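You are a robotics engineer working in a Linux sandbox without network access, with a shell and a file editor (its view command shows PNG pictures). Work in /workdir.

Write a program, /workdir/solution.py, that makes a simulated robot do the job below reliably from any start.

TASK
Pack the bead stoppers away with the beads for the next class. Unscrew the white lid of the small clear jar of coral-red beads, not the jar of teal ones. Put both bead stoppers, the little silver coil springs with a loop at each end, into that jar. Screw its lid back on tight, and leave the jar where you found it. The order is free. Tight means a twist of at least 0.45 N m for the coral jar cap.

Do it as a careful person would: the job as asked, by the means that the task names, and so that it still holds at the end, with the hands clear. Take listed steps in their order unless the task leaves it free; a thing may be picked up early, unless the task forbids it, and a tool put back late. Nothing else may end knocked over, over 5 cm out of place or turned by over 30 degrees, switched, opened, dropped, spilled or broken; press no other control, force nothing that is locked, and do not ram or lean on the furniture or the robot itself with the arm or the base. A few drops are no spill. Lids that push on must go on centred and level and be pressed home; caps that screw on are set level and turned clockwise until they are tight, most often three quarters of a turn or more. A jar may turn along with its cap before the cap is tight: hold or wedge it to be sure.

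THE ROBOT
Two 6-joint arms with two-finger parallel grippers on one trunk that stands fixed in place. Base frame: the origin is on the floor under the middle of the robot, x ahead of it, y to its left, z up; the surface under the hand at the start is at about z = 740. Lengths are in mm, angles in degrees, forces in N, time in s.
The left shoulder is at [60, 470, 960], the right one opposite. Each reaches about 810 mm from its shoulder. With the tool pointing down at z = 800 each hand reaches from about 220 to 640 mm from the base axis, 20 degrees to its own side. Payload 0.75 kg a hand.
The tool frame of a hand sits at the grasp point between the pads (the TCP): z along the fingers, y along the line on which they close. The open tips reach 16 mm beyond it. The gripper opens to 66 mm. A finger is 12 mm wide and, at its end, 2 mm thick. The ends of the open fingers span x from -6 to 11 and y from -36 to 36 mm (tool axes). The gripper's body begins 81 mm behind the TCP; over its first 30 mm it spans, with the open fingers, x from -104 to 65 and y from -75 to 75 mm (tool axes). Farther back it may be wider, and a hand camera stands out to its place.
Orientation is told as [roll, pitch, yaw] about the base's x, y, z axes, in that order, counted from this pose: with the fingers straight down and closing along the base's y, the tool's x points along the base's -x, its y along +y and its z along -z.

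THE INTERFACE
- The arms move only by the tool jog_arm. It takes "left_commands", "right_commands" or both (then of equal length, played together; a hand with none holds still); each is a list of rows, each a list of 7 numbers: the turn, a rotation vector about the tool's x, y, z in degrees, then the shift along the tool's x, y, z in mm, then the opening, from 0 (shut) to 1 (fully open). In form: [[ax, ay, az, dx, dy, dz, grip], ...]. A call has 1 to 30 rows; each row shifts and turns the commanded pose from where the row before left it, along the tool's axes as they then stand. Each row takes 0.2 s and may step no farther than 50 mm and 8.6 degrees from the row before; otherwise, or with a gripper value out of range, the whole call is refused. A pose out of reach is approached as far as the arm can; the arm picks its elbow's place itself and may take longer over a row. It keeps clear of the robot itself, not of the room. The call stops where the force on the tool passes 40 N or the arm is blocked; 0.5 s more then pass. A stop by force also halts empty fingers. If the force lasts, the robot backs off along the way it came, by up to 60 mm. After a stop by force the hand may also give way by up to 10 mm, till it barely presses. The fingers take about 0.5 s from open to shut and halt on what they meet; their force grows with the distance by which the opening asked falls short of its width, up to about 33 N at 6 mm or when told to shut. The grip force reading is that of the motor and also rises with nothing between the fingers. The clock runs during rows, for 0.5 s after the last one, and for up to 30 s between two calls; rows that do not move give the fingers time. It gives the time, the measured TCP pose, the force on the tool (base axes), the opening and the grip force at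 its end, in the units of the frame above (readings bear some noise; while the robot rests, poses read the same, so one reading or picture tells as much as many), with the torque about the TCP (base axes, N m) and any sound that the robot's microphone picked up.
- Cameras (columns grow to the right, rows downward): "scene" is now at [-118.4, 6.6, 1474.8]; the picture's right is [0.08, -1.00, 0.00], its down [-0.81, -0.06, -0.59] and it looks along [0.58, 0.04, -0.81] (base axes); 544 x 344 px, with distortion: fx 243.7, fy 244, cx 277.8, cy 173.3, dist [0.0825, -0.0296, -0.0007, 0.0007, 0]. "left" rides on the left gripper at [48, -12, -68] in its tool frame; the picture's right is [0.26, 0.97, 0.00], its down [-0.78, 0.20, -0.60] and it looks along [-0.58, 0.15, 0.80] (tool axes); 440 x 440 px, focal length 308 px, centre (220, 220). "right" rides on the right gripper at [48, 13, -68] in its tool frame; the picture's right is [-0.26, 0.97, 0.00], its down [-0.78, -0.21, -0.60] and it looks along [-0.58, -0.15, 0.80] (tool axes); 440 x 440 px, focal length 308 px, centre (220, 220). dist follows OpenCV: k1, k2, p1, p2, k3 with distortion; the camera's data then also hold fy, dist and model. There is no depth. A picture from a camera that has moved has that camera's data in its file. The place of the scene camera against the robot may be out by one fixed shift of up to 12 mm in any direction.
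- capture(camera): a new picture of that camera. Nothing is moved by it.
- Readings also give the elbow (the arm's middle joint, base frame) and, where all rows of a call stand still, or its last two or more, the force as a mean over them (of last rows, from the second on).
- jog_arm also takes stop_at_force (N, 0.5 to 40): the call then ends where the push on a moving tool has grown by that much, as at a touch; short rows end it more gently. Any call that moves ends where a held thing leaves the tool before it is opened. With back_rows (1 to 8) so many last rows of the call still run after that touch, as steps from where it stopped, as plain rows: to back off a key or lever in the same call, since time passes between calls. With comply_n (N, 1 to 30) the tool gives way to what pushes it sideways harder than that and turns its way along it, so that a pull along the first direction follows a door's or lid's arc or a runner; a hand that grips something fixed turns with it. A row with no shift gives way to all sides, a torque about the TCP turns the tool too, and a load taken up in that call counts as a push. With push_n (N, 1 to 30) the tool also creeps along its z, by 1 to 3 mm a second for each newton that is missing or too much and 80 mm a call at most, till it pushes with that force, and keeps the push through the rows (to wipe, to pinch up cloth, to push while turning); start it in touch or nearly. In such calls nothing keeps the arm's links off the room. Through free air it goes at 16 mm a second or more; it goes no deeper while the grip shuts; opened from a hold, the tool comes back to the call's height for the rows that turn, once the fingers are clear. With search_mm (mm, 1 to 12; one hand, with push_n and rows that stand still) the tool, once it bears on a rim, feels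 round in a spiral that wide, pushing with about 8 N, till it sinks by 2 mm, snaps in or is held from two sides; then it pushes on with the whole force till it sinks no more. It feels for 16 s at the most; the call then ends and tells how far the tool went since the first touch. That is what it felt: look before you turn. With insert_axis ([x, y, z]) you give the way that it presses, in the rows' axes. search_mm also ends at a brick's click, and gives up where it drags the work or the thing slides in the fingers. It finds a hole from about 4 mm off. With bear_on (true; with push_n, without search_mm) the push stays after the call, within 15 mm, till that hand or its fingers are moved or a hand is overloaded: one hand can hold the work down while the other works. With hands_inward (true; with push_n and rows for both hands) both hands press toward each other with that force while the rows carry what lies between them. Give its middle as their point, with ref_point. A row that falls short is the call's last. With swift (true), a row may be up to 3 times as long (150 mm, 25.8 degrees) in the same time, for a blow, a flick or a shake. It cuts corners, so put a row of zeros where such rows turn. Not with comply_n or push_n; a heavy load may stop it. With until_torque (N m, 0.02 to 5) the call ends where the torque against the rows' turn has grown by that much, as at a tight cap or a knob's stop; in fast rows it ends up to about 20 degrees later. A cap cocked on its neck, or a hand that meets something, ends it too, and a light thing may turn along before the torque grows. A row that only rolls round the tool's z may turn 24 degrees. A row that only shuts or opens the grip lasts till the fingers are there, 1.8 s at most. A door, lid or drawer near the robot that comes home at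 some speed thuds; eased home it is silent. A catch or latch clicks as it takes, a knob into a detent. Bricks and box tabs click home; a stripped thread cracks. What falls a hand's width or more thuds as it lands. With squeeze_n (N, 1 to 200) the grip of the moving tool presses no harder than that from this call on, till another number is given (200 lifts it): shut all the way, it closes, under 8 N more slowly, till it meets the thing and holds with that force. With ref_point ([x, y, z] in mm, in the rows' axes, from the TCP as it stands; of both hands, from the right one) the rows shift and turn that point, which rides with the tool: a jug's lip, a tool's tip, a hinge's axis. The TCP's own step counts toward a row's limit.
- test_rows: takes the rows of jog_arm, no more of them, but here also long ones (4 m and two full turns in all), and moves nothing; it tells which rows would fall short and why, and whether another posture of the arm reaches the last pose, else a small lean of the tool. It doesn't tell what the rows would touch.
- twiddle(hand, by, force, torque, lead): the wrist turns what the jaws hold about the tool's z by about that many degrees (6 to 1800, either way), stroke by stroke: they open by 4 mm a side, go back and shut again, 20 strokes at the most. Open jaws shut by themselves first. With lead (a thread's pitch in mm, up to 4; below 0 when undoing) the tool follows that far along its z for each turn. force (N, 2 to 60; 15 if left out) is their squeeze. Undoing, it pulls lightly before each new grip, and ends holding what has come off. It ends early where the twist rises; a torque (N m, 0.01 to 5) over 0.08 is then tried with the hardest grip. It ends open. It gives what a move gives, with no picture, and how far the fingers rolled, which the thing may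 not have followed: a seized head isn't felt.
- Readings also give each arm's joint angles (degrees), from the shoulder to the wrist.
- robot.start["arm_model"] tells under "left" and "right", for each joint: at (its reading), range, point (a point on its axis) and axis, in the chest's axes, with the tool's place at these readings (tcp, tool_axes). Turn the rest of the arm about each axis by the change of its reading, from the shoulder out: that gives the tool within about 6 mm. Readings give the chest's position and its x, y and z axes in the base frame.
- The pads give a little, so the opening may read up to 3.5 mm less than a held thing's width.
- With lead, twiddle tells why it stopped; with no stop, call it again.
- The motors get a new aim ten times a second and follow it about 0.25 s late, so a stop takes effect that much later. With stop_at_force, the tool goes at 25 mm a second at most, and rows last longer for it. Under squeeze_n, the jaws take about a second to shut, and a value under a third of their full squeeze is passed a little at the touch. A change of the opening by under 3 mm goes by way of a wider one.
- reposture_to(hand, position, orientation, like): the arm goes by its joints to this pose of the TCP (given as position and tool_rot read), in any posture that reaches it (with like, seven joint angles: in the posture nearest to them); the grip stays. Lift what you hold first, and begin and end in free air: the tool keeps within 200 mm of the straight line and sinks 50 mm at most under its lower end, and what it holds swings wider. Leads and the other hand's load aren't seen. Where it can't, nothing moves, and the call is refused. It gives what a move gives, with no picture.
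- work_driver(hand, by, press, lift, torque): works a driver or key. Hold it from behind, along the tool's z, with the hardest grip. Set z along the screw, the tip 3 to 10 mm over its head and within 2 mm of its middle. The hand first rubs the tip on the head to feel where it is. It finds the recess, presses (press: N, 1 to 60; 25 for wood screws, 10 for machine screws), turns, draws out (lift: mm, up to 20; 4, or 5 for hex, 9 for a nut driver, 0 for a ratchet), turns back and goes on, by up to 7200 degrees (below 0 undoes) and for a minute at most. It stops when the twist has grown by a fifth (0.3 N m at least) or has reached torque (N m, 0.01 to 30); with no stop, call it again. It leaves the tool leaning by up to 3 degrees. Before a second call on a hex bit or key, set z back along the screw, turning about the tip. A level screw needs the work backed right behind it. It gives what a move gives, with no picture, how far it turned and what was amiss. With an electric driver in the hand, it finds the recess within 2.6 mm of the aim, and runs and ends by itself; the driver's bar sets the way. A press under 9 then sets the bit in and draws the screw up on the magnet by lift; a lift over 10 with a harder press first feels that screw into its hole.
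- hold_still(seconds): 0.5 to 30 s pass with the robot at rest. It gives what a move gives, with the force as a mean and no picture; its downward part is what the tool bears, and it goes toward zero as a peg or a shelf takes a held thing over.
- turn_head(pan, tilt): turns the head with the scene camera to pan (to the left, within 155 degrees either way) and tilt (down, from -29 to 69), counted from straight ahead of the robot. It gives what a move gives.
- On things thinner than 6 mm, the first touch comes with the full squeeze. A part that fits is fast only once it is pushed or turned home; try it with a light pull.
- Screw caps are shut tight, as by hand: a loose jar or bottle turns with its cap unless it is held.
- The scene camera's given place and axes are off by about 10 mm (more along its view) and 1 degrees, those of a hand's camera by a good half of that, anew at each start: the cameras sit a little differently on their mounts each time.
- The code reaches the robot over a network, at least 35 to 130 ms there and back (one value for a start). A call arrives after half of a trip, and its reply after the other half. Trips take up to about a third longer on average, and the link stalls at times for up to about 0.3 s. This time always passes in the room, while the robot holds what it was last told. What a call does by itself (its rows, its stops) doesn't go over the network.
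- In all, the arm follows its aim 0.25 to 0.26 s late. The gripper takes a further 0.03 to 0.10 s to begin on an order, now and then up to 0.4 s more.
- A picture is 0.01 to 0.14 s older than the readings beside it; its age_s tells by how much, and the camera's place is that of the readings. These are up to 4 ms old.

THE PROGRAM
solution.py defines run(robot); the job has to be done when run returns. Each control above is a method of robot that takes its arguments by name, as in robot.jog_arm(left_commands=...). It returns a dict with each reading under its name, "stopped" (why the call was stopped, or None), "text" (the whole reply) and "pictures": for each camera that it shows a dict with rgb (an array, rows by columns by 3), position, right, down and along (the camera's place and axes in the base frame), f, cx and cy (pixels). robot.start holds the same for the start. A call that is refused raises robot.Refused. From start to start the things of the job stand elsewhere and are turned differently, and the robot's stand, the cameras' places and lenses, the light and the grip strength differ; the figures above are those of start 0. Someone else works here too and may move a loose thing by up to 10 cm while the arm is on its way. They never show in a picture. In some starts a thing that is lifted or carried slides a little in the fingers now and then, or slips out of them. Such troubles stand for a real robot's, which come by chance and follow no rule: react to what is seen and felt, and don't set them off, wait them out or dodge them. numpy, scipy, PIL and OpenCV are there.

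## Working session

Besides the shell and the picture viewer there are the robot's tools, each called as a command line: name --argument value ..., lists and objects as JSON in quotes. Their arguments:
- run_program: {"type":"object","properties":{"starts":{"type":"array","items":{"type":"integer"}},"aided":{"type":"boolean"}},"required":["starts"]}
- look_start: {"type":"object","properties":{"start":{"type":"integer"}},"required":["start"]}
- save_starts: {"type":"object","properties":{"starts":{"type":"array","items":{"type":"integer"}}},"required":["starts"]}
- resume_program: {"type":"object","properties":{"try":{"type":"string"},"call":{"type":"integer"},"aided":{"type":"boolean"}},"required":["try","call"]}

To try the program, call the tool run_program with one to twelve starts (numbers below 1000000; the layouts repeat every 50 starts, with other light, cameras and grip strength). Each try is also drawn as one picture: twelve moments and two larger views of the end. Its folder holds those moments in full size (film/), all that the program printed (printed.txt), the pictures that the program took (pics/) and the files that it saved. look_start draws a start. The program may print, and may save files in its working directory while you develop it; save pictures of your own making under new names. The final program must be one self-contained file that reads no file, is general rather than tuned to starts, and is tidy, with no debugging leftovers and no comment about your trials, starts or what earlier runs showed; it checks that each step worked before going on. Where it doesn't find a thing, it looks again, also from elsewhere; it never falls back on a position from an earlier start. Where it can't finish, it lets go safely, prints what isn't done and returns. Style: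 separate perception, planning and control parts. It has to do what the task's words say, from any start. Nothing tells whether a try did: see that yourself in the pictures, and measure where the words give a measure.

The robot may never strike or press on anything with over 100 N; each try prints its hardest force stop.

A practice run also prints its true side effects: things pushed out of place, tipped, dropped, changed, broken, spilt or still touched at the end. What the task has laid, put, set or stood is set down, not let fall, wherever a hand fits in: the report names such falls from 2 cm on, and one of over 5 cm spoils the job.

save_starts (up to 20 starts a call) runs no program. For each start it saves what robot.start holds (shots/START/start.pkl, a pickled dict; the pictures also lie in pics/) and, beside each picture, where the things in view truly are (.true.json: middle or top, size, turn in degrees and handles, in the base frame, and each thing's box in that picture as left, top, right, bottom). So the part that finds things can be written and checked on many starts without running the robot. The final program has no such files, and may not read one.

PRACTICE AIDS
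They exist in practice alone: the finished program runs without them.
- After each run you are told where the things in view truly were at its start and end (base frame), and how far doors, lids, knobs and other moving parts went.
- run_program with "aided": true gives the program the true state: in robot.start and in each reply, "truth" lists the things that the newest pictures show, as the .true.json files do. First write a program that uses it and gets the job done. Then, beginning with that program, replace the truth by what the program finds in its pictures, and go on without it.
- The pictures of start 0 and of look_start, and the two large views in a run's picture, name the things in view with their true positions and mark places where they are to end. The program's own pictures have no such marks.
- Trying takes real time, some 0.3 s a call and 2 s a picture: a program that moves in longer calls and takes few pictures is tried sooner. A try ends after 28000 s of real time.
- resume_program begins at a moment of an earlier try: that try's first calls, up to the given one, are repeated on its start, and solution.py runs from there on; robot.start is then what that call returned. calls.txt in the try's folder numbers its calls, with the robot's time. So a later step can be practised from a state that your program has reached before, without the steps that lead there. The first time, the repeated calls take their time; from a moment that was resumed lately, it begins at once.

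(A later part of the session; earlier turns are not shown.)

```bash
cd /workdir && cat src/50_task.py
```

```text
# ---------------------------------------------------------------------------------------------------------------------
# The job
# ---------------------------------------------------------------------------------------------------------------------

STOPPER_COUNT = 2
THREAD_PITCH, THREAD_TURN = 3.5, 255.0
SEATED_HEIGHT = 3.5                     # of a lid that rests on the neck, over its place when closed
TIGHT_TORQUE, TORQUE_MARGIN = 0.45, 0.15


class LostSight(Failure):
    """A thing is not where it was last seen."""


class Mark:
    """The middle of the closed lid as an arm finds it in one posture, with the hand's lean there."""

    def __init__(self, arm, centre):
        self.arm, self.centre, self.lean = arm, centre, arm.lean

    def recall(self, drift=0.0):
        self.arm.lean = self.lean
        return self.centre + drift


def see_lid(arm, guess, spread):
    """The lid near the guess; if it doesn't show, the hand backs off a little and looks again."""
    lid = find_lid(arm.look(), guess, spread)
    if lid is None:
        lid = find_lid(arm.look(), guess, spread + 15, tilt_spread=8)
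    if lid is None and not arm.holding:
        arm.move(arm.pose.advanced(-15), step=8)
        lid = find_lid(arm.look(), guess, spread + 15)
    if lid is None:
        raise LostSight(f"the {arm.side} camera doesn't find the lid")
    return lid


def count_near(point, places):
    return sum(np.linalg.norm(point - place) < 30 for place in places)


def attempt(step, undo, times=3):
    """Run step; where it loses sight of something, undo it and start it afresh."""
    for times_left in reversed(range(times)):
        try:
            return step()
        except LostSight:
            undo()
            if not times_left:
                raise


class Jar:
    """Finding, holding, opening and closing the jar."""

    def __init__(self, rig, left, right):
        self.rig, self.left, self.right = rig, left, right
        self.front = self.side = self.mouth = self.top = None       # marks for the four postures at the jar
        self.front_pose = self.release_pitch = None                 # the left hand's stand-off, and its slant at the mouth
        self.seat = None                                            # the closed lid, in the holding left hand's frame
        self.home = None                                            # where the right hand first found the lid
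        self.drift = np.zeros(3)                                    # how far the jar has moved since it was marked
        self.lid_state = "untouched"

    @property
    def centre(self):
        return self.top.centre + self.drift

    # --- Finding it --------------------------------------------------------------------------------------------------

    def guesses(self):
        """Places where the lid may be: where it was, then from the head's camera, then from a sweep of the left hand."""
        def within_reach(view):
            places = [place + UP * BEADS_UNDER_LID for place, _ in coral_patches(view, LID_Z - BEADS_UNDER_LID)]
            return [place for place in places if np.linalg.norm(place - left.kinematics.shoulder) < 850 and
                    np.linalg.norm(place - right.kinematics.shoulder) < 700]

        left, right = self.left, self.right
        if self.home is not None:
            yield self.home
        yield from within_reach(self.rig.scene_view())
        for pan in (-20, 10):
            self.rig.call("turn_head", pan=pan, tilt=55)
            yield from within_reach(self.rig.scene_view())
        for point in plan_survey((330, 470), (-200, 0, 200), LID_Z, left.pose.p):
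            right.stand_aside(point)
            view = left.look_at(point, 300)
            yield from within_reach(view) if view else []

    def find(self):
        """Find the white lid over the coral beads with the left camera."""
        for guess in self.guesses():
            self.right.stand_aside(guess)
            view = self.left.look_at(guess - UP * 20, 230)
            beads = view and locate_beads(view, guess - UP * BEADS_UNDER_LID, 150)
            lid = beads is not None and find_lid(view, Lid(beads + UP * BEADS_UNDER_LID), 35)
            if lid:
                return self.left.level_by(lid)
        raise Failure("the jar of coral beads wasn't found")

    def mark_mouth(self, centre):
        """While the lid is on and easy to see, note where the jar is for the postures that will fill it."""
        left = self.left
        self.front_pose = plan_view(left.kinematics, left.mount, centre - UP * 30, 200)
        if self.front_pose is None:
            raise Failure("the jar is out of the left hand's reach")
        left.swing(self.front_pose)
        left.settle(self.front_pose, 3)
        view = left.look()
        beads = locate_beads(view, centre - UP * BEADS_UNDER_LID, 50)
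        if beads is None:
            raise LostSight("the left camera doesn't find the jar")
        lid = Lid(beads + UP * BEADS_UNDER_LID)
        self.front, self.drift = Mark(left, lid.centre), np.zeros(3)
        self.release_pitch = plan_release_pitch(left.kinematics, lid.centre)
        for place, spread in [(FAR_IN_SIGHT, 30)] + [(NEAR_IN_SIGHT, 12)] * 3:
            left.swing(Pose.placing(place, lid.centre, left.lean @ facing(left.kinematics, lid.centre, self.release_pitch)))
            expected, lid = lid, left.level_by(see_lid(left, lid, spread))
            if place == NEAR_IN_SIGHT and np.linalg.norm(lid.centre - expected.centre) < 5:
                self.mouth = Mark(left, lid.centre)
                left.swing(self.front_pose)
                return
        raise LostSight("the views of the lid disagree")

    def inspect(self):
        """See from the front where the open jar stands now; gives that view and where the beads are in it."""
        left = self.left
        expected = self.front.recall(self.drift) - UP * BEADS_UNDER_LID
        for _ in range(3):
            pose = self.front_pose.shifted(self.drift)
            left.swing(pose)
            left.settle(pose, 2.5)
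            view = left.look()
            beads = locate_beads(view, expected, 130)
            if beads is not None:
                surprise = np.linalg.norm(beads - expected)
                self.drift, expected = self.drift + beads - expected, beads
                if surprise < 8:
                    return view, beads
        raise Failure("the open jar is no longer in sight")

    # --- The left hand on the jar ------------------------------------------------------------------------------------

    def go_beside(self, centre):
        """Bring the left hand level with the jar, short of it; gives the lid as seen from there."""
        left = self.left
        grip = plan_jar_grip(left.kinematics, centre)
        left.swing(grip.advanced(-115).shifted(UP * 25))
        left.settle(grip.advanced(-80), 4)
        guess = nearest_beads(left.look(), centre - UP * BEADS_UNDER_LID) + UP * BEADS_UNDER_LID
        if np.linalg.norm(guess - centre) > 100:
            raise LostSight("the jar isn't in front of the left hand")
        left.settle(plan_jar_grip(left.kinematics, guess).advanced(-75), 8)
        return left.level_by(see_lid(left, Lid(guess), 25))

    def hold_closed(self, centre):
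        left = self.left
        lid = self.go_beside(centre)
        for back, within in ((24, 2.0), (0, 1.5)):
            left.settle(plan_jar_grip(left.kinematics, lid.centre).advanced(-back), within, step=12)
            lid = left.level_by(see_lid(left, lid, 7))
        self.clasp(lid.centre)
        self.seat = see_lid(left, lid, 5).seen_from(left.pose)
        self.side = Mark(left, left.pose.outward(self.seat.centre))

    def hold_open(self):
        left = self.left
        self.inspect()
        centre = self.side.recall(self.drift)
        grip = plan_jar_grip(left.kinematics, centre)
        left.swing(grip.advanced(-115).shifted(UP * 25))
        for back, within in ((65, 4.0), (24, 1.5)):
            left.settle(grip.advanced(-back), within)
        self.clasp(centre)
        self.seat = Lid(left.pose.inward(centre) * [1, 0, 1] + self.seat.centre * [0, 1, 0], self.seat.axis)

    def clasp(self, centre):
        left = self.left
        grip = plan_jar_grip(left.kinematics, centre)
        left.settle(grip, 1.3, step=8)
        if np.linalg.norm(left.pose.p - grip.p) > 5:
            raise LostSight("the left hand doesn't get round the jar")
        left.set_grip(0)
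        if abs(left.opening - 2 * JAR_RADIUS) > 7:
            raise LostSight("the left hand missed the jar")

    def unclasp(self):
        """If the left hand is beside the jar, open it and draw it back."""
        left = self.left
        held = left.pose
        if held.p[2] < LID_Z and held.R[2, 2] > -0.4:
            left.set_grip(FULL_OPENING)
            left.move(held.advanced(-65), step=12)
            left.move(held.advanced(-115).shifted(UP * 50))

    # --- The right hand on the lid -----------------------------------------------------------------------------------

    def grip_lid(self, lid, roll):
        """Take the lid from above, with the wrist at that roll."""
        right = self.right
        if np.linalg.norm(right.pose.p - lid.centre) > 60:
            right.swing(Pose(lid.centre + UP * 70, facing(right.kinematics, lid.centre, 90)))
            lid = right.level_by(see_lid(right, lid, 35))
        right.roll(roll - right.joints[5], pace=20)
        for _ in range(3):
            right.settle(plan_lid_grip(right.pose, lid).advanced(-24), 2.0, step=10)
            lid = see_lid(right, lid, 10)
            grip = plan_lid_grip(right.pose, lid)
            right.settle(grip.advanced(-18), 1.2, step=5)
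            right.move(grip, step=4, pressing=True)
            if right.pose.p[2] < grip.p[2] + 7:
                break
        else:
            raise LostSight("the right fingers land on top of the lid")
        lid = see_lid(right, lid, 6)
        right.settle(plan_lid_grip(right.pose, lid), 1.2)
        right.set_grip(0)
        if abs(right.opening - 2 * LID_RADIUS) > 5:
            raise LostSight("the right hand missed the lid")
        return lid

    def let_go_of_lid(self, height):
        self.right.set_grip(FULL_OPENING)
        self.right.move(self.right.pose.advanced(-height), step=8)

    def regrip_lid(self, roll):
        lid = self.lid_in_hand().carried_by(self.right.pose)
        self.let_go_of_lid(20)
        attempt(lambda: self.grip_lid(lid, roll), undo=lambda: self.let_go_of_lid(20))

    def lid_in_hand(self):
        """The held lid in the right hand's frame."""
        right = self.right
        if not right.holding:
            raise Failure("the lid has slipped out of the right hand")
        lid = find_lid(right.look(), LID_IN_HAND.carried_by(right.pose), 12, tilt_spread=10)
        return lid.seen_from(right.pose) if lid else LID_IN_HAND

    def lid_over_seat(self, height):
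        """The place at that height over the closed lid's, and the lid as the left camera sees it (or None)."""
        seat = self.seat.carried_by(self.left.pose)
        goal = Lid(seat.centre + seat.axis * height, seat.axis)
        for spread, tilt_spread in ((12, 3), (22, 7)):
            lid = find_lid(self.left.look(), goal, spread, tilt_spread, least_support=0.68)
            if lid:
                break
        return goal, lid

    def lid_lies_at(self, height, within):
        goal, lid = self.lid_over_seat(height)
        return lid is not None and abs(lid.centre[2] - goal.centre[2]) < within and angle_between(lid.axis, goal.axis) < 4

    def shift(self, shift):
        """Set the closed jar, which the right hand holds by its lid, down a little to one side."""
        right = self.right
        start = right.pose
        right.settle(start.shifted(UP * 5), 2, step=3)
        right.settle(start.shifted(UP * 5 + shift), 1.5, step=5)
        right.move(start.shifted(shift - UP * 2), step=2, pressing=True)

    # --- Opening -----------------------------------------------------------------------------------------------------

    def open(self):
        attempt(self.take_hold, undo=self.let_go)
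        self.unscrew()
        self.right.move(self.right.pose.shifted(UP * 20), step=10)
        self.right.stand_aside(self.centre)
        self.unclasp()

    def take_hold(self):
        """Get the jar into the left hand and its lid into the right one; shift it first if it is too far for that."""
        left, right = self.left, self.right
        lid = self.find()
        from_above, from_side = Mark(left, lid.centre), Mark(left, self.go_beside(lid.centre).centre)
        shift = plan_jar_shift(left.kinematics, from_side.centre, left.lean)
        left.move(left.pose.advanced(-40).shifted(UP * 25))
        if shift.any():
            found = self.grip_lid(lid, 0).centre
            self.home = found if self.home is None else self.home
            self.shift(shift)
            self.let_go_of_lid(60)
            right.stand_aside(lid.centre)
        self.mark_mouth(from_above.recall(shift))
        self.hold_closed(from_side.recall(shift))
        self.top = Mark(right, self.grip_lid(Lid(from_above.centre + shift), ROLL_RANGE).centre)
        self.home = self.top.centre if self.home is None else self.home

    def unscrew(self):
        right = self.right
        self.lid_state = "loose"
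        for _ in range(3):
            right.roll(-ROLL_RANGE - right.joints[5], THREAD_PITCH)
            turned = right.pose
            right.move(turned.advanced(-11), step=3)
            goal, lid = self.lid_over_seat(13)
            if lid and lid.centre[2] > goal.centre[2] - 6:
                self.lid_state = "off"
                return
            right.move(turned, step=3, pressing=True)
            self.regrip_lid(ROLL_RANGE)
        raise Failure("the lid doesn't come off")

    # --- Closing -----------------------------------------------------------------------------------------------------

    def close(self):
        attempt(self.hold_open, undo=self.unclasp)
        for _ in range(3):
            self.seat_lid()
            if self.screw_on():
                self.put_home()
                return
            self.unscrew()
        raise Failure("the lid doesn't go on straight")

    def seat_lid(self):
        """Bring the lid over the jar, line it up by the left camera and set it on the neck."""
        right = self.right
        centre = self.top.recall(self.drift)
        if np.linalg.norm(right.pose.p - centre) > 60:
            over = Pose(centre + UP * 35, facing(right.kinematics, centre, 90))
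            right.swing_joints(np.r_[right.kinematics.posture(right.as_read(over))[:5], -ROLL_RANGE])
        in_hand = self.lid_in_hand()
        right.settle(plan_lid_grip(right.pose, Lid(centre + UP * 15), in_hand), 2, step=8)
        for _ in range(4):
            if self.lower_lid(self.line_up_lid(in_hand)):
                break
            right.move(right.pose.shifted(UP * 8), step=3)
        else:
            raise Failure("the lid doesn't sit on the neck")
        self.lid_state = "loose"
        in_hand = self.lid_in_hand()
        if np.linalg.norm(in_hand.centre[:2]) > 2.5 or angle_between(in_hand.axis, LID_IN_HAND.axis) > 4:
            right.roll(20, THREAD_PITCH)
            self.regrip_lid(-ROLL_RANGE)

    def line_up_lid(self, in_hand):
        """Bring the lid level and 11 mm over its closed place; gives the shift that is still missing."""
        right = self.right
        for tries_left in reversed(range(5)):
            goal, lid = self.lid_over_seat(11)
            if lid is None:
                raise Failure("the left camera doesn't find the lid over the jar")
            miss = goal.centre - lid.centre
            if not tries_left or np.linalg.norm(miss[:2]) < 0.9 and angle_between(lid.axis, goal.axis) < 1.5:
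                return miss
            target = Lid(right.pose.outward(in_hand.centre) + miss, goal.axis)
            right.settle(plan_lid_grip(right.pose, target, Lid(in_hand.centre, right.pose.R.T @ lid.axis)), 0.9, step=5)

    def lower_lid(self, miss):
        """Lower the lined-up lid, feeling round if it lands on the rim; tells whether it sits on the neck."""
        right = self.right
        right.move(right.pose.shifted(miss - UP * 11), step=2, pressing=True)
        if self.lid_lies_at(SEATED_HEIGHT, 2.0):
            return True
        right.feel_round(3.0, push=7.0)
        return self.lid_lies_at(SEATED_HEIGHT, 2.0)

    def screw_on(self):
        """Turn the lid clockwise until it is tight; tells whether it went down straight."""
        right = self.right
        turned, drag = 0.0, 0.2
        while turned < 2.5 * THREAD_TURN:
            if right.joints[5] > ROLL_RANGE - 25:
                self.regrip_lid(-ROLL_RANGE)
            start = right.joints[5]
            room, free = ROLL_RANGE - 15 - start, THREAD_TURN - 50 - turned
            if free > 10:
                stopped = right.roll(min(room, free), THREAD_PITCH, until_torque=0.35)
                drag = drag if stopped else np.clip(right.twist, 0.08, 0.3)
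            else:
                stopped = right.roll(room, THREAD_PITCH, pace=3, until_torque=0.25)
            torque = self.tighten(drag) if stopped else 0.0
            if torque > 0.25:
                if not self.lid_lies_at(0, 2.0):
                    return False
                if torque > TIGHT_TORQUE:
                    self.lid_state = "tight"
                    return True
                self.lid_state, turned = "shut, but not tight", turned + THREAD_TURN / 2
            turned += max(right.joints[5] - start, 10)
        return self.lid_state != "loose"

    def tighten(self, drag):
        """Wind the wrist up in small steps; gives the greatest torque beyond its own drag."""
        right = self.right
        start, peak = right.joints[5], 0.0
        for _ in range(25):
            right.roll(0.7)
            peak = max(peak, right.twist - drag)
            if peak > TIGHT_TORQUE + TORQUE_MARGIN or right.joints[5] > start + 9:
                break
        return peak

    def put_home(self):
        """Let go of the closed jar, and set it back if it has strayed from where it was found."""
        right = self.right
        self.let_go_of_lid(25)
        self.unclasp()
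        for _ in range(3):
            lid = see_lid(right, Lid(LID_IN_HAND.carried_by(right.pose.advanced(25)).centre), 12)
            self.drift = lid.centre - self.top.centre
            if np.linalg.norm((self.home - lid.centre)[:2]) < 5:
                break
            self.shift((self.home - self.grip_lid(lid, 0).centre) * [1, 1, 0])
            self.let_go_of_lid(25)
        self.let_go()

    def let_go(self):
        """Take both hands away from the jar."""
        if self.right.pose.p[2] < LID_Z + 50:
            self.let_go_of_lid(60)
        self.unclasp()


class Picker:
    """One hand's work on the table: finding stoppers, picking them up and laying things down."""

    FAINT, CLEAR = 0.055, 0.075         # scores of a stopper from afar

    def __init__(self, arm, other_arm, jar, survey_xs, survey_ys):
        self.arm, self.other_arm, self.jar = arm, other_arm, jar
        self.survey_xs, self.survey_ys = np.array(survey_xs), np.array(survey_ys)
        self.hints, self.examined, self.given_up = [], [], []

    def look_at(self, point):
        self.other_arm.stand_aside(point)
        return self.arm.look_at(point, 270)

    def note(self, view, centre, half_width):
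        """Keep what may be stoppers on the table as hints; gives the clear ones that are still worth a try."""
        found = find_stoppers(view, np.r_[centre[:2], TABLE_Z + COIL_RADIUS], half_width, self.FAINT)
        found = [stopper for stopper in found if not count_near(stopper.centre, self.given_up)]
        for stopper in found:
            if not count_near(stopper.centre, self.hints + (self.examined if stopper.score < self.CLEAR else [])):
                self.hints.append(stopper.centre)
        return [stopper for stopper in found if stopper.score > self.CLEAR]

    def fetch(self):
        """Look at the hinted places, then all round the jar, and pick up the first stopper that can be had; gives its
        outline in the tool frame, or None."""
        jar = self.jar.centre
        survey = plan_survey(jar[0] + self.survey_xs, jar[1] + self.survey_ys, TABLE_Z, self.arm.pose.p)
        self.examined, misses = [], []
        for _ in range(25):
            if not self.hints and not survey:
                break
            point = (self.hints or survey).pop(0)
            self.examined.append(point)
            view = self.look_at(point)
            for stopper in self.note(view, point, 160)[:1] if view else []:
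                self.hints = [hint for hint in self.hints if not count_near(hint, [stopper.centre])]
                load = self.pick(stopper)
                if load is not None:
                    return load
                misses.append(stopper.centre)
                (self.hints if count_near(stopper.centre, misses) < 3 else self.given_up).insert(0, stopper.centre)
        return None

    def pick(self, stopper):
        """Pinch the stopper by its coil and lift it; gives its outline in the tool frame, or None."""
        arm = self.arm
        axes = plan_pick(arm.kinematics, stopper, self.jar.centre)
        if axes is None:
            return None
        self.other_arm.stand_aside(stopper.centre)
        arm.swing(at_travel_height(stand_off(pick_pose(stopper, axes), 60)))
        pose = self.home_in(stopper, axes)
        load = None if pose is None else self.pinch(*pose)
        arm.rise()
        if load is None or not arm.holding:
            arm.set_grip(FULL_OPENING)
            return None
        return load

    def home_in(self, stopper, axes):
        """Come down to the stopper, picture by picture; gives it and the pose for the pinch, or None if it is gone."""
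        arm = self.arm
        for distance, within, spread in ((60, 4.0, 35), (26, 2.0, 10), (HOVER, 1.5, 6)):
            arm.settle(stand_off(pick_pose(stopper, axes), distance), within, step=max(12, distance / 3), tries=4)
            heading, stopper = stopper.heading, track_stopper(arm.look(), stopper, spread)
            if stopper is None or abs(wrapped(stopper.heading - heading, 180)) > 35:
                return None
            axes = turn(UP * wrapped(stopper.heading - heading, 180)) @ axes
            if arm.opening > PICK_OPENING + 5:
                arm.set_grip(PICK_OPENING)
        return stopper, pick_pose(stopper, axes)

    def pinch(self, stopper, pose):
        """Set the fingertips on the table and close them; gives the stopper's outline in the tool frame, or None."""
        arm = self.arm
        arm.settle(stand_off(pose, HOVER), 1.4, step=8, tries=4)
        arm.move(pose, step=4, pressing=True)
        arm.touch_down()
        arm.set_grip(0)
        if not arm.holding or arm.opening > 18:
            arm.set_grip(PICK_OPENING)
            return None
        load = Pose(np.r_[arm.pose.p[:2], pose.p[2]], arm.pose.R).inward(stopper_points(stopper))
        return load - [0, load[:24, 1].mean(), 0]

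    def lay_down(self, toward):
        """Lay what the hand holds on bare table beside the jar, on the side toward that point; gives the place."""
        arm, jar = self.arm, self.jar.centre
        place = np.r_[jar[:2] + 170 * unit((toward - jar)[:2]), TABLE_Z + COIL_RADIUS]
        arm.rise()
        view = self.look_at(place)
        spot = view and Stopper(find_bare_spot(view, place, 40), bearing(place - arm.kinematics.shoulder), 1.0)
        axes = spot and plan_pick(arm.kinematics, spot, jar)
        if axes is None:
            raise Failure(f"the {arm.side} hand finds no place for what it holds")
        pose = pick_pose(spot, axes)
        arm.swing(at_travel_height(pose))
        arm.settle(pose.shifted(UP * 28), 4)
        arm.move(pose.shifted(UP * 16), step=4, pressing=True)
        arm.touch_down(rows=9)
        arm.set_grip(arm.opening + 16)
        arm.rise()
        arm.set_grip(FULL_OPENING)
        return spot.centre


class Job:
    """The whole job: the left hand packs, and the right one passes over what the left one can't pick up."""

    def __init__(self, robot):
        rig = Rig(robot)
        self.left, self.right = Arm(rig, "left"), Arm(rig, "right")
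        self.jar = Jar(rig, self.left, self.right)
        self.packer = Picker(self.left, self.right, self.jar, (-70, 80), (360, 200, 40, -120))
        self.helper = Picker(self.right, self.left, self.jar, (-60, 100), (100, -60, -220))
        self.packed = 0

    def do(self):
        for arm in (self.left, self.right):
            arm.reposture(arm.joints)
            arm.calibrate_camera()
        self.packer.note(self.left.look(), np.array([400.0, 100.0]), 220)
        for rounds_left in reversed(range(3)):
            self.jar.open()
            more_in_reach = self.pack()
            self.jar.close()
            if self.packed == STOPPER_COUNT or not rounds_left or not (more_in_reach or self.pass_over()):
                return

    def pack(self):
        """Put stoppers into the open jar; tells whether it had to stop with some still within the left hand's reach."""
        metal = metal_area(*self.jar.inspect())
        for _ in range(4 * STOPPER_COUNT):
            load = self.packer.fetch()
            if load is None:
                return False
            if not self.put_in(load):
                self.packer.hints.insert(0, self.packer.lay_down(self.left.kinematics.shoulder))
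                return True
            before, metal = metal, metal_area(*self.jar.inspect())
            self.packed += metal > before + 25
            if self.packed == STOPPER_COUNT:
                return False
        return True

    def put_in(self, load):
        """Lower the stopper into the jar's mouth and let it go; tells whether it has left the fingers."""
        arm, jar = self.left, self.jar
        jar.inspect()
        opening = max(arm.opening + 7, 20.0)
        mouth = jar.mouth.recall(jar.drift) + UP * RIM_OVER_LID
        pose = plan_release(mouth, arm.lean @ facing(arm.kinematics, mouth, jar.release_pitch), load, opening)
        if arm.holding and reaches(arm.kinematics, arm.as_read(pose), stretch=0.985):
            arm.swing(pose.shifted(UP * 32))
            if arm.settle(pose.shifted(UP * 18), 2.0, step=8, tries=4):
                arm.settle(pose, 2.5, step=5, tries=4)
            if np.linalg.norm((arm.pose.p - pose.p) * [1, 1, 0.4]) < 6:
                arm.set_grip(opening)
            arm.move(Pose([*arm.pose.p[:2], pose.p[2] + 35], arm.pose.R), step=8)
        if arm.holding:
            return False
        arm.set_grip(FULL_OPENING)
        return True

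    def pass_over(self):
        """With the jar closed, lay a stopper where the left hand can have it; tells whether there was one."""
        self.left.swing_joints(self.left.rest_joints)
        self.helper.hints, self.helper.given_up = self.packer.given_up, []
        for _ in range(3):
            if self.helper.fetch() is None:
                return False
            place = self.helper.lay_down(self.left.kinematics.shoulder)
            view = self.helper.look_at(place)
            if view and any(np.linalg.norm(found.centre - place) < 60 for found in self.helper.note(view, place, 160)):
                self.packer.hints, self.packer.given_up = [place], []
                return True
        return False

    def wind_down(self):
        """Put down whatever is held and take the hands clear."""
        self.jar.unclasp()
        if self.left.holding:
            self.packer.lay_down(self.left.kinematics.shoulder)
        self.left.rise()
        if self.right.holding and (self.jar.lid_state == "off" or self.right.opening < LID_RADIUS):
            self.left.swing_joints(self.left.rest_joints)
            self.helper.lay_down(self.right.kinematics.shoulder)
        self.jar.let_go()

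    def undone(self):
        """What is left of the job, in words."""
        things = [] if self.jar.lid_state == "tight" else [f"the lid is {self.jar.lid_state}"]
        if self.packed < STOPPER_COUNT:
            things.append(f"{STOPPER_COUNT - self.packed} of {STOPPER_COUNT} stoppers were not seen to go into the jar")
        return things


def run(robot):
    job = Job(robot)
    for step in (job.do, job.wind_down):
        try:
            step()
        except (Failure, robot.Refused) as trouble:
            print(f"Stopped: {trouble}.")
    undone = job.undone()
    print(f"Not done: {'; '.join(undone)}." if undone else "Both stoppers are in the jar and its lid is tight.")
```

```bash
cd /workdir && cat src/20_perception.py
```

```text
# ---------------------------------------------------------------------------------------------------------------------
# Perception
# ---------------------------------------------------------------------------------------------------------------------

UNSEEN = 0.25                           # what a hidden piece of an outline counts, against one that is confirmed


def stated_camera(picture):
    return Pose(picture["position"], turn(turn_vector(np.array([picture[k] for k in ("right", "down", "along")]).T)))


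class View:
    """A picture with its camera's pose and, for a hand camera, the tool's pose and opening."""

    def __init__(self, picture, camera, tool=None, opening=None):
        self.rgb = np.asarray(picture["rgb"], np.float32)
        self.camera, self.tool, self.opening = camera, tool, opening
        self.focal = np.array([picture["f"], picture.get("fy", picture["f"])])
        self.centre = np.array([picture["cx"], picture["cy"]]) - 0.5
        self.distortion = picture.get("dist")
        self.size = np.array(self.rgb.shape[1::-1])

    def project(self, points):
        local = self.camera.inward(points)
        return self.centre + self.focal * local[..., :2] / np.maximum(local[..., 2:], 1.0)

    def ray(self, pixel):
        plane = (np.asarray(pixel, float) - self.centre) / self.focal
        if self.distortion is not None:
            plane = cv2.undistortPoints(plane.reshape(1, 1, 2), np.eye(3), np.asarray(self.distortion)).ravel()
        return self.camera.R @ np.r_[plane, 1.0]

    def at_height(self, pixel, z):
        ray = self.ray(pixel)
        return self.camera.p + ray * (z - self.camera.p[2]) / min(ray[2], -1e-6)

    def depth(self, point):
        return self.camera.inward(point)[2]

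    def clear_mask(self, margin=4):
        """True at the pixels that are off the picture's border and not covered by the own fingers."""
        hidden = np.ones(self.rgb.shape[:2], np.uint8)
        hidden[1:-1, 1:-1] = 0
        if self.tool is not None:
            for side in (-1, 1):
                corners = self.project(self.tool.outward(finger_corners(self.opening, side)))
                cv2.fillConvexPoly(hidden, cv2.convexHull(np.clip(corners, -9000, 9000).round().astype(np.int32)), 1)
        return cv2.dilate(hidden, np.ones((2 * margin + 1,) * 2, np.uint8)) == 0


def sample(image, pixels):
    """The image's values at (column, row) places, interpolated."""
    if image.ndim == 3:
        return np.stack([sample(image[..., c], pixels) for c in range(image.shape[2])], -1)
    return map_coordinates(image, [pixels[..., 1], pixels[..., 0]], order=1, mode="constant")


def blurred(image, sigma):
    return cv2.GaussianBlur(image.astype(np.float32), (0, 0), sigma)


def locate_edges(image, pixels, normals, reach):
    """The strongest edge within reach along each normal, and its step across two pixels."""
    offsets = np.arange(-reach - 1, reach + 1.01, 0.25)
    profile = sample(image, pixels[:, None] + offsets[None, :, None] * normals[:, None])
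    step = profile[:, 8:] - profile[:, :-8]
    step = np.linalg.norm(step, axis=2) if image.ndim == 3 else step
    offsets = offsets[4:-4]
    peak = (step * (1 - 0.3 * (offsets / reach) ** 2)).argmax(1)
    strength = step[np.arange(len(peak)), peak]
    weight = np.clip(step - 0.7 * strength[:, None], 0, None) * (np.abs(offsets - offsets[peak, None]) < 2)
    return pixels + normals * ((weight @ offsets) / (weight.sum(1) + 1e-9))[:, None], strength


# --- The hand cameras' mounts ----------------------------------------------------------------------------------------

def finger_section(opening, side, back):
    """Corners of a finger's cross-section, that far back from its tip: near outer, near inner, far inner, far outer."""
    near, far = TIP_NEAR_X + NEAR_SLOPE * back, TIP_FAR_X - FAR_SLOPE * back
    inner, outer = opening / 2 + INNER_SLOPE * back, opening / 2 + TIP_THICKNESS + OUTER_SLOPE * back
    z = TIP_Z - back
    return np.array([[near, side * outer, z], [near, side * inner, z], [far, side * inner, z], [far, side * outer, z]])


def finger_corners(opening, side):
    return np.vstack([finger_section(opening, side, back) for back in (0, 62)])


def finger_outline(opening, count):
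    """Points along the three outline edges of each fingertip, and the side of the finger of each edge."""
    along = np.linspace(0.12, 0.88, count)[:, None]
    edges, sides = [], []
    for side in (-1, 1):
        tip, middle, base = (finger_section(opening, side, back) for back in (0, 22, 35))
        for a, b in ((middle[0], tip[0]), (tip[1], tip[2]), (tip[2], base[2])):
            edges.append(a + along * (b - a))
            sides.append(side)
    return np.array(edges), np.array(sides)


def calibrate_mount(picture, stated_mount, opening):
    """The camera's pose in the tool frame, fitted to the outline of the open fingers; None if they don't show."""
    view = View(picture, stated_mount)
    grey = view.rgb.mean(2)
    edges, sides = finger_outline(opening, 10)

    def mount(x):
        return Pose(stated_mount.p + x[:3], turn(x[3:]) @ stated_mount.R)

    def outline(x):
        view.camera = mount(x)
        pixels = view.project(edges)
        normals = unit(pixels[:, -1] - pixels[:, 0])[:, ::-1] * [-1, 1] * sides[:, None]
        return pixels.reshape(-1, 2), np.repeat(normals, edges.shape[1], 0)

    normals = outline(np.zeros(6))[1][::3]
    darkness = blurred(grey < 0.5 * np.percentile(grey, 75), 2.5)
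    shifts = np.array(list(itertools.product(np.arange(-21, 22, 1.5), repeat=3)))
    pixels = view.project(edges.reshape(-1, 3)[::3] - shifts[:, None])
    contrast = sample(darkness, pixels - 4 * normals) - sample(darkness, pixels + 4 * normals)
    x = np.r_[shifts[contrast.mean(1).argmax()], 0, 0, 0]
    for reach in (9, 5, 3, 3):
        pixels, normals = outline(x)
        found, strength = locate_edges(grey, pixels, normals, reach)
        seen = (strength > 20) & np.all((pixels > 4) & (pixels < view.size - 5), 1)

        def misses(x):
            pixels, normals = outline(x)
            return ((pixels - found) * normals).sum(1)

        x = least_squares(lambda x: np.r_[misses(x)[seen] / 0.3, x[:3] / 6, x[3:] / 0.4], x, loss="soft_l1").x
    return mount(x) if np.mean(seen & (np.abs(misses(x)) < 0.8)) > 0.75 else None


# --- The jar and its lid ---------------------------------------------------------------------------------------------

def coral_mask(view):
    rgb = blurred(view.rgb, 0.8)
    red, green, blue = np.log(rgb + 8).transpose(2, 0, 1)
    return (red - green - 0.9 * np.abs(green - blue) > 0.13) & (rgb[..., 0] > 40) & view.clear_mask(1)


def coral_patches(view, z):
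    """The coral patches that have about the size of a jar's beads, as place at height z and pixels; likeliest first."""
    mask = cv2.morphologyEx(coral_mask(view).astype(np.uint8), cv2.MORPH_CLOSE, np.ones((5, 5), np.uint8))
    count, labels, stats, centres = cv2.connectedComponentsWithStats(mask)
    patches = []
    for label in range(1, count):
        area, point = stats[label, cv2.CC_STAT_AREA], view.at_height(centres[label], z)
        share = area * (view.depth(point) / view.focal[0]) ** 2 / (np.pi * JAR_RADIUS ** 2)
        if area >= 8 and 0.08 < share < 2.0 and view.ray(centres[label])[2] < -0.2:
            patches.append((abs(np.log(share / 0.7)), point, np.argwhere(labels == label)[:, ::-1]))
    return [patch[1:] for patch in sorted(patches, key=lambda patch: patch[0])]


def nearest_beads(view, guess):
    """The middle of the largest coral patch, as far from the camera as the guess; the guess if there is none."""
    count, _, stats, centres = cv2.connectedComponentsWithStats((blurred(coral_mask(view), 4) > 0.5).astype(np.uint8))
    if count < 2:
        return guess
    return view.camera.p + view.ray(centres[1 + stats[1:, cv2.CC_STAT_AREA].argmax()]) * view.depth(guess)


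def ring(radius, count=48):
    angles = np.linspace(0, 2 * np.pi, count, endpoint=False)
    return radius * np.c_[np.cos(angles), np.sin(angles), np.zeros(count)]


def locate_beads(view, guess, spread):
    """The middle of the beads, at the guess's height, from the sides and the foot of their patch; None if unseen."""
    near = [patch for patch in coral_patches(view, guess[2]) if np.linalg.norm(patch[0] - guess) < spread]
    if not near:
        return None
    start, pixels = max(near, key=lambda patch: len(patch[1]))
    down = bearing(view.project(start - UP * 10) - view.project(start))
    angles = np.radians(down + np.arange(-100, 101, 10))
    directions = np.array([np.cos(angles), np.sin(angles)])
    column = np.vstack([ring(BEADS_RADIUS) + UP * height for height in (-9, 7)])

    def misses(shift):
        return (view.project(column + start + [*shift, 0]) @ directions).max(0) - (pixels @ directions).max(0)

    fit = least_squares(misses, [0, 0], loss="soft_l1")
    scatter = np.median(np.abs(fit.fun)) * view.depth(start) / view.focal[0]
    return start + [*fit.x, 0] if scatter < 3 else None


def metal_area(view, beads):
    """How many square mm within the open jar are grey, unlike the beads and the wood behind them."""
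    def covered(radius):
        hull = view.project(np.vstack([ring(radius) + beads + UP * height for height in (8, 40)]))
        mask = np.zeros(view.rgb.shape[:2], np.uint8)
        return cv2.fillConvexPoly(mask, cv2.convexHull(hull.round().astype(np.int32)), 1) > 0

    greyness = (view.rgb[..., 2] + 8) / (view.rgb[..., 0] + 8)
    clear = view.clear_mask()
    wood = np.median(greyness[covered(JAR_RADIUS + 30) & ~covered(JAR_RADIUS + 8) & clear])
    grey = covered(BEADS_RADIUS - 1) & clear & (greyness > wood + 0.5 * (1 - wood))
    return grey.sum() * (view.depth(beads + UP * 20) / view.focal[0]) ** 2


class Lid:
    """The lid's middle and its axis (out of its top), with the share of its outline that the picture confirmed."""

    def __init__(self, centre, axis=UP, support=0.0):
        self.centre, self.axis, self.support = np.array(centre, float), unit(np.array(axis, float)), support

    def rims(self):
        circle = ring(1.0, 120) @ turn_onto(UP, self.axis).T
        top = LID_HEIGHT / 2
        profile = ((LID_RADIUS, -top), (LID_RADIUS, top - LID_BEVEL), (LID_RADIUS - LID_BEVEL, top))
        return np.vstack([self.centre + radius * circle + height * self.axis for radius, height in profile])

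    def outline(self, view, count=90):
        """Evenly spread pixels along the lid's silhouette, and their outward normals."""
        hull = cv2.convexHull(view.project(self.rims()).astype(np.float32))[:, 0].astype(float)
        hull = np.vstack([hull, hull[:1]])
        length = np.r_[0, np.cumsum(np.linalg.norm(np.diff(hull, axis=0), axis=1))]
        spots = (np.arange(count) + 0.5) * length[-1] / count
        pixels = np.c_[np.interp(spots, length, hull[:, 0]), np.interp(spots, length, hull[:, 1])]
        normals = unit(np.diff(hull, axis=0)[np.searchsorted(length, spots) - 1])[:, ::-1] * [1, -1]
        return pixels, normals * np.sign(((pixels - pixels.mean(0)) * normals).sum(1, keepdims=True))

    def seen_from(self, pose):
        return Lid(pose.inward(self.centre), pose.R.T @ self.axis, self.support)

    def carried_by(self, pose):
        return Lid(pose.outward(self.centre), pose.R @ self.axis, self.support)


def edge_maps(view, count):
    """For each of count directions, how clearly an edge crosses it at each pixel; a low mark where that can't be seen."""
    smooth = blurred(view.rgb, 1.5)
    across, down = (cv2.Sobel(smooth, cv2.CV_32F, dx, 1 - dx) / 8 for dx in (1, 0))
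    clear = view.clear_mask() & (smooth.min(2) > 40)
    slopes = [np.linalg.norm(c * across + s * down, axis=2) for c, s, _ in ring(1.0, 2 * count)[:count].astype(np.float32)]
    return [np.where(clear, np.clip((slopes[k] - slopes[k - count // 2]) / 7, -0.2, 1), UNSEEN) for k in range(count)]


def search_lid(view, guess, spread, tilt_spread):
    """Poses near the guess at which the lid's silhouette meets many edges: the best first, and no two alike."""
    depth, middle = view.depth(guess.centre), view.project(guess.centre)
    radius = int(min(spread * view.focal[0] / depth, 150)) + 2
    pad, width = 2 * radius + 2, 2 * radius + 1
    maps = [np.pad(edges, pad, constant_values=UNSEEN) for edges in edge_maps(view, 12)]
    tilts = [np.zeros(3), *ring(0.7 * tilt_spread, 4) @ turn_onto(UP, guess.axis).T]
    step = max(0.01, 1.5 * depth / (LID_RADIUS * view.focal[0]))
    scales = np.exp(np.arange(-spread / depth, spread / depth + step / 2, step))
    found = []
    for tilt, scale in itertools.product(tilts, scales):
        lid = Lid(view.camera.p + (guess.centre - view.camera.p) * scale, turn(tilt) @ guess.axis)
        pixels, normals = lid.outline(view, 60)
        bins = np.round(np.arctan2(normals[:, 1], normals[:, 0]) / np.pi * 12).astype(int) % 12
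        corners = np.clip(pixels.round(), -radius - 1, view.size + radius).astype(int) + pad - radius
        votes = sum(maps[k][row:row + width, column:column + width] for (column, row), k in zip(corners, bins))
        shift = np.array(np.unravel_index(votes.argmax(), votes.shape)[::-1]) - radius
        found.append(Lid(view.camera.p + view.ray(middle + shift) * depth * scale, lid.axis, votes.max() / len(pixels)))
    distinct = []
    for lid in sorted(found, key=lambda lid: -lid.support):
        if all(np.linalg.norm(view.camera.R.T @ (lid.centre - other.centre) / [3, 3, 0.05 * depth]) > 1 for other in distinct):
            distinct.append(lid)
    return distinct


def refine_lid(view, guess, tilt_spread):
    """The lid's pose fitted to the edges near the guess's silhouette."""
    clear = view.clear_mask().astype(np.float32)
    sideways = turn_onto(UP, guess.axis)[:, :2]

    def lid(x):
        return Lid(guess.centre + x[:3], turn(sideways @ x[3:]) @ guess.axis)

    x = np.zeros(5)
    for reach in (6, 4, 3, 2):
        pixels, normals = lid(x).outline(view)
        found, strength = locate_edges(view.rgb, pixels, normals, reach)
        visible = sample(clear, pixels) > 0.9
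        seen = visible & (strength > 10)
        if seen.sum() < 20:
            return Lid(guess.centre, guess.axis)

        def misses(x):
            return (view.project(lid(x).rims()) @ normals.T).max(0) - (found * normals).sum(1)

        x = least_squares(lambda x: np.r_[misses(x)[seen] / (0.12 * reach), x[:3] / 30, x[3:] / tilt_spread], x,
                          loss="cauchy").x
    fitted = lid(x)
    fitted.support = np.sum(seen & (np.abs(misses(x)) < 0.9)) / max(visible.sum(), 45)
    return fitted


def is_white(view, lid):
    """Whether what lies within the lid's silhouette is pale and nearly colourless."""
    pixels, _ = lid.outline(view, 30)
    inner = np.vstack([pixels.mean(0) + share * (pixels - pixels.mean(0)) for share in (0.5, 0.85)])
    colours = sample(view.rgb, inner[sample(view.clear_mask().astype(np.float32), inner) > 0.9])
    return len(colours) > 10 and np.percentile(colours.min(1) / (colours.max(1) + 1), 80) > 0.68


def find_lid(view, guess, spread, tilt_spread=5.0, least_support=0.78):
    """The white lid within spread of the guess, or None."""
    if view.depth(guess.centre) < 40:
        return None
    best = Lid(guess.centre, guess.axis)
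    for start in search_lid(view, guess, spread, tilt_spread)[:8]:
        if spread > 15:
            start = search_lid(view, start, 7, tilt_spread / 2)[0]
        lid = refine_lid(view, refine_lid(view, start, tilt_spread), tilt_spread)
        from_below = (view.camera.p - lid.centre) @ lid.axis < 0
        if lid.support > best.support and (from_below or is_white(view, lid)):
            best = lid
        if best.support > least_support + 0.1:
            break
    return best if best.support > least_support else None
```

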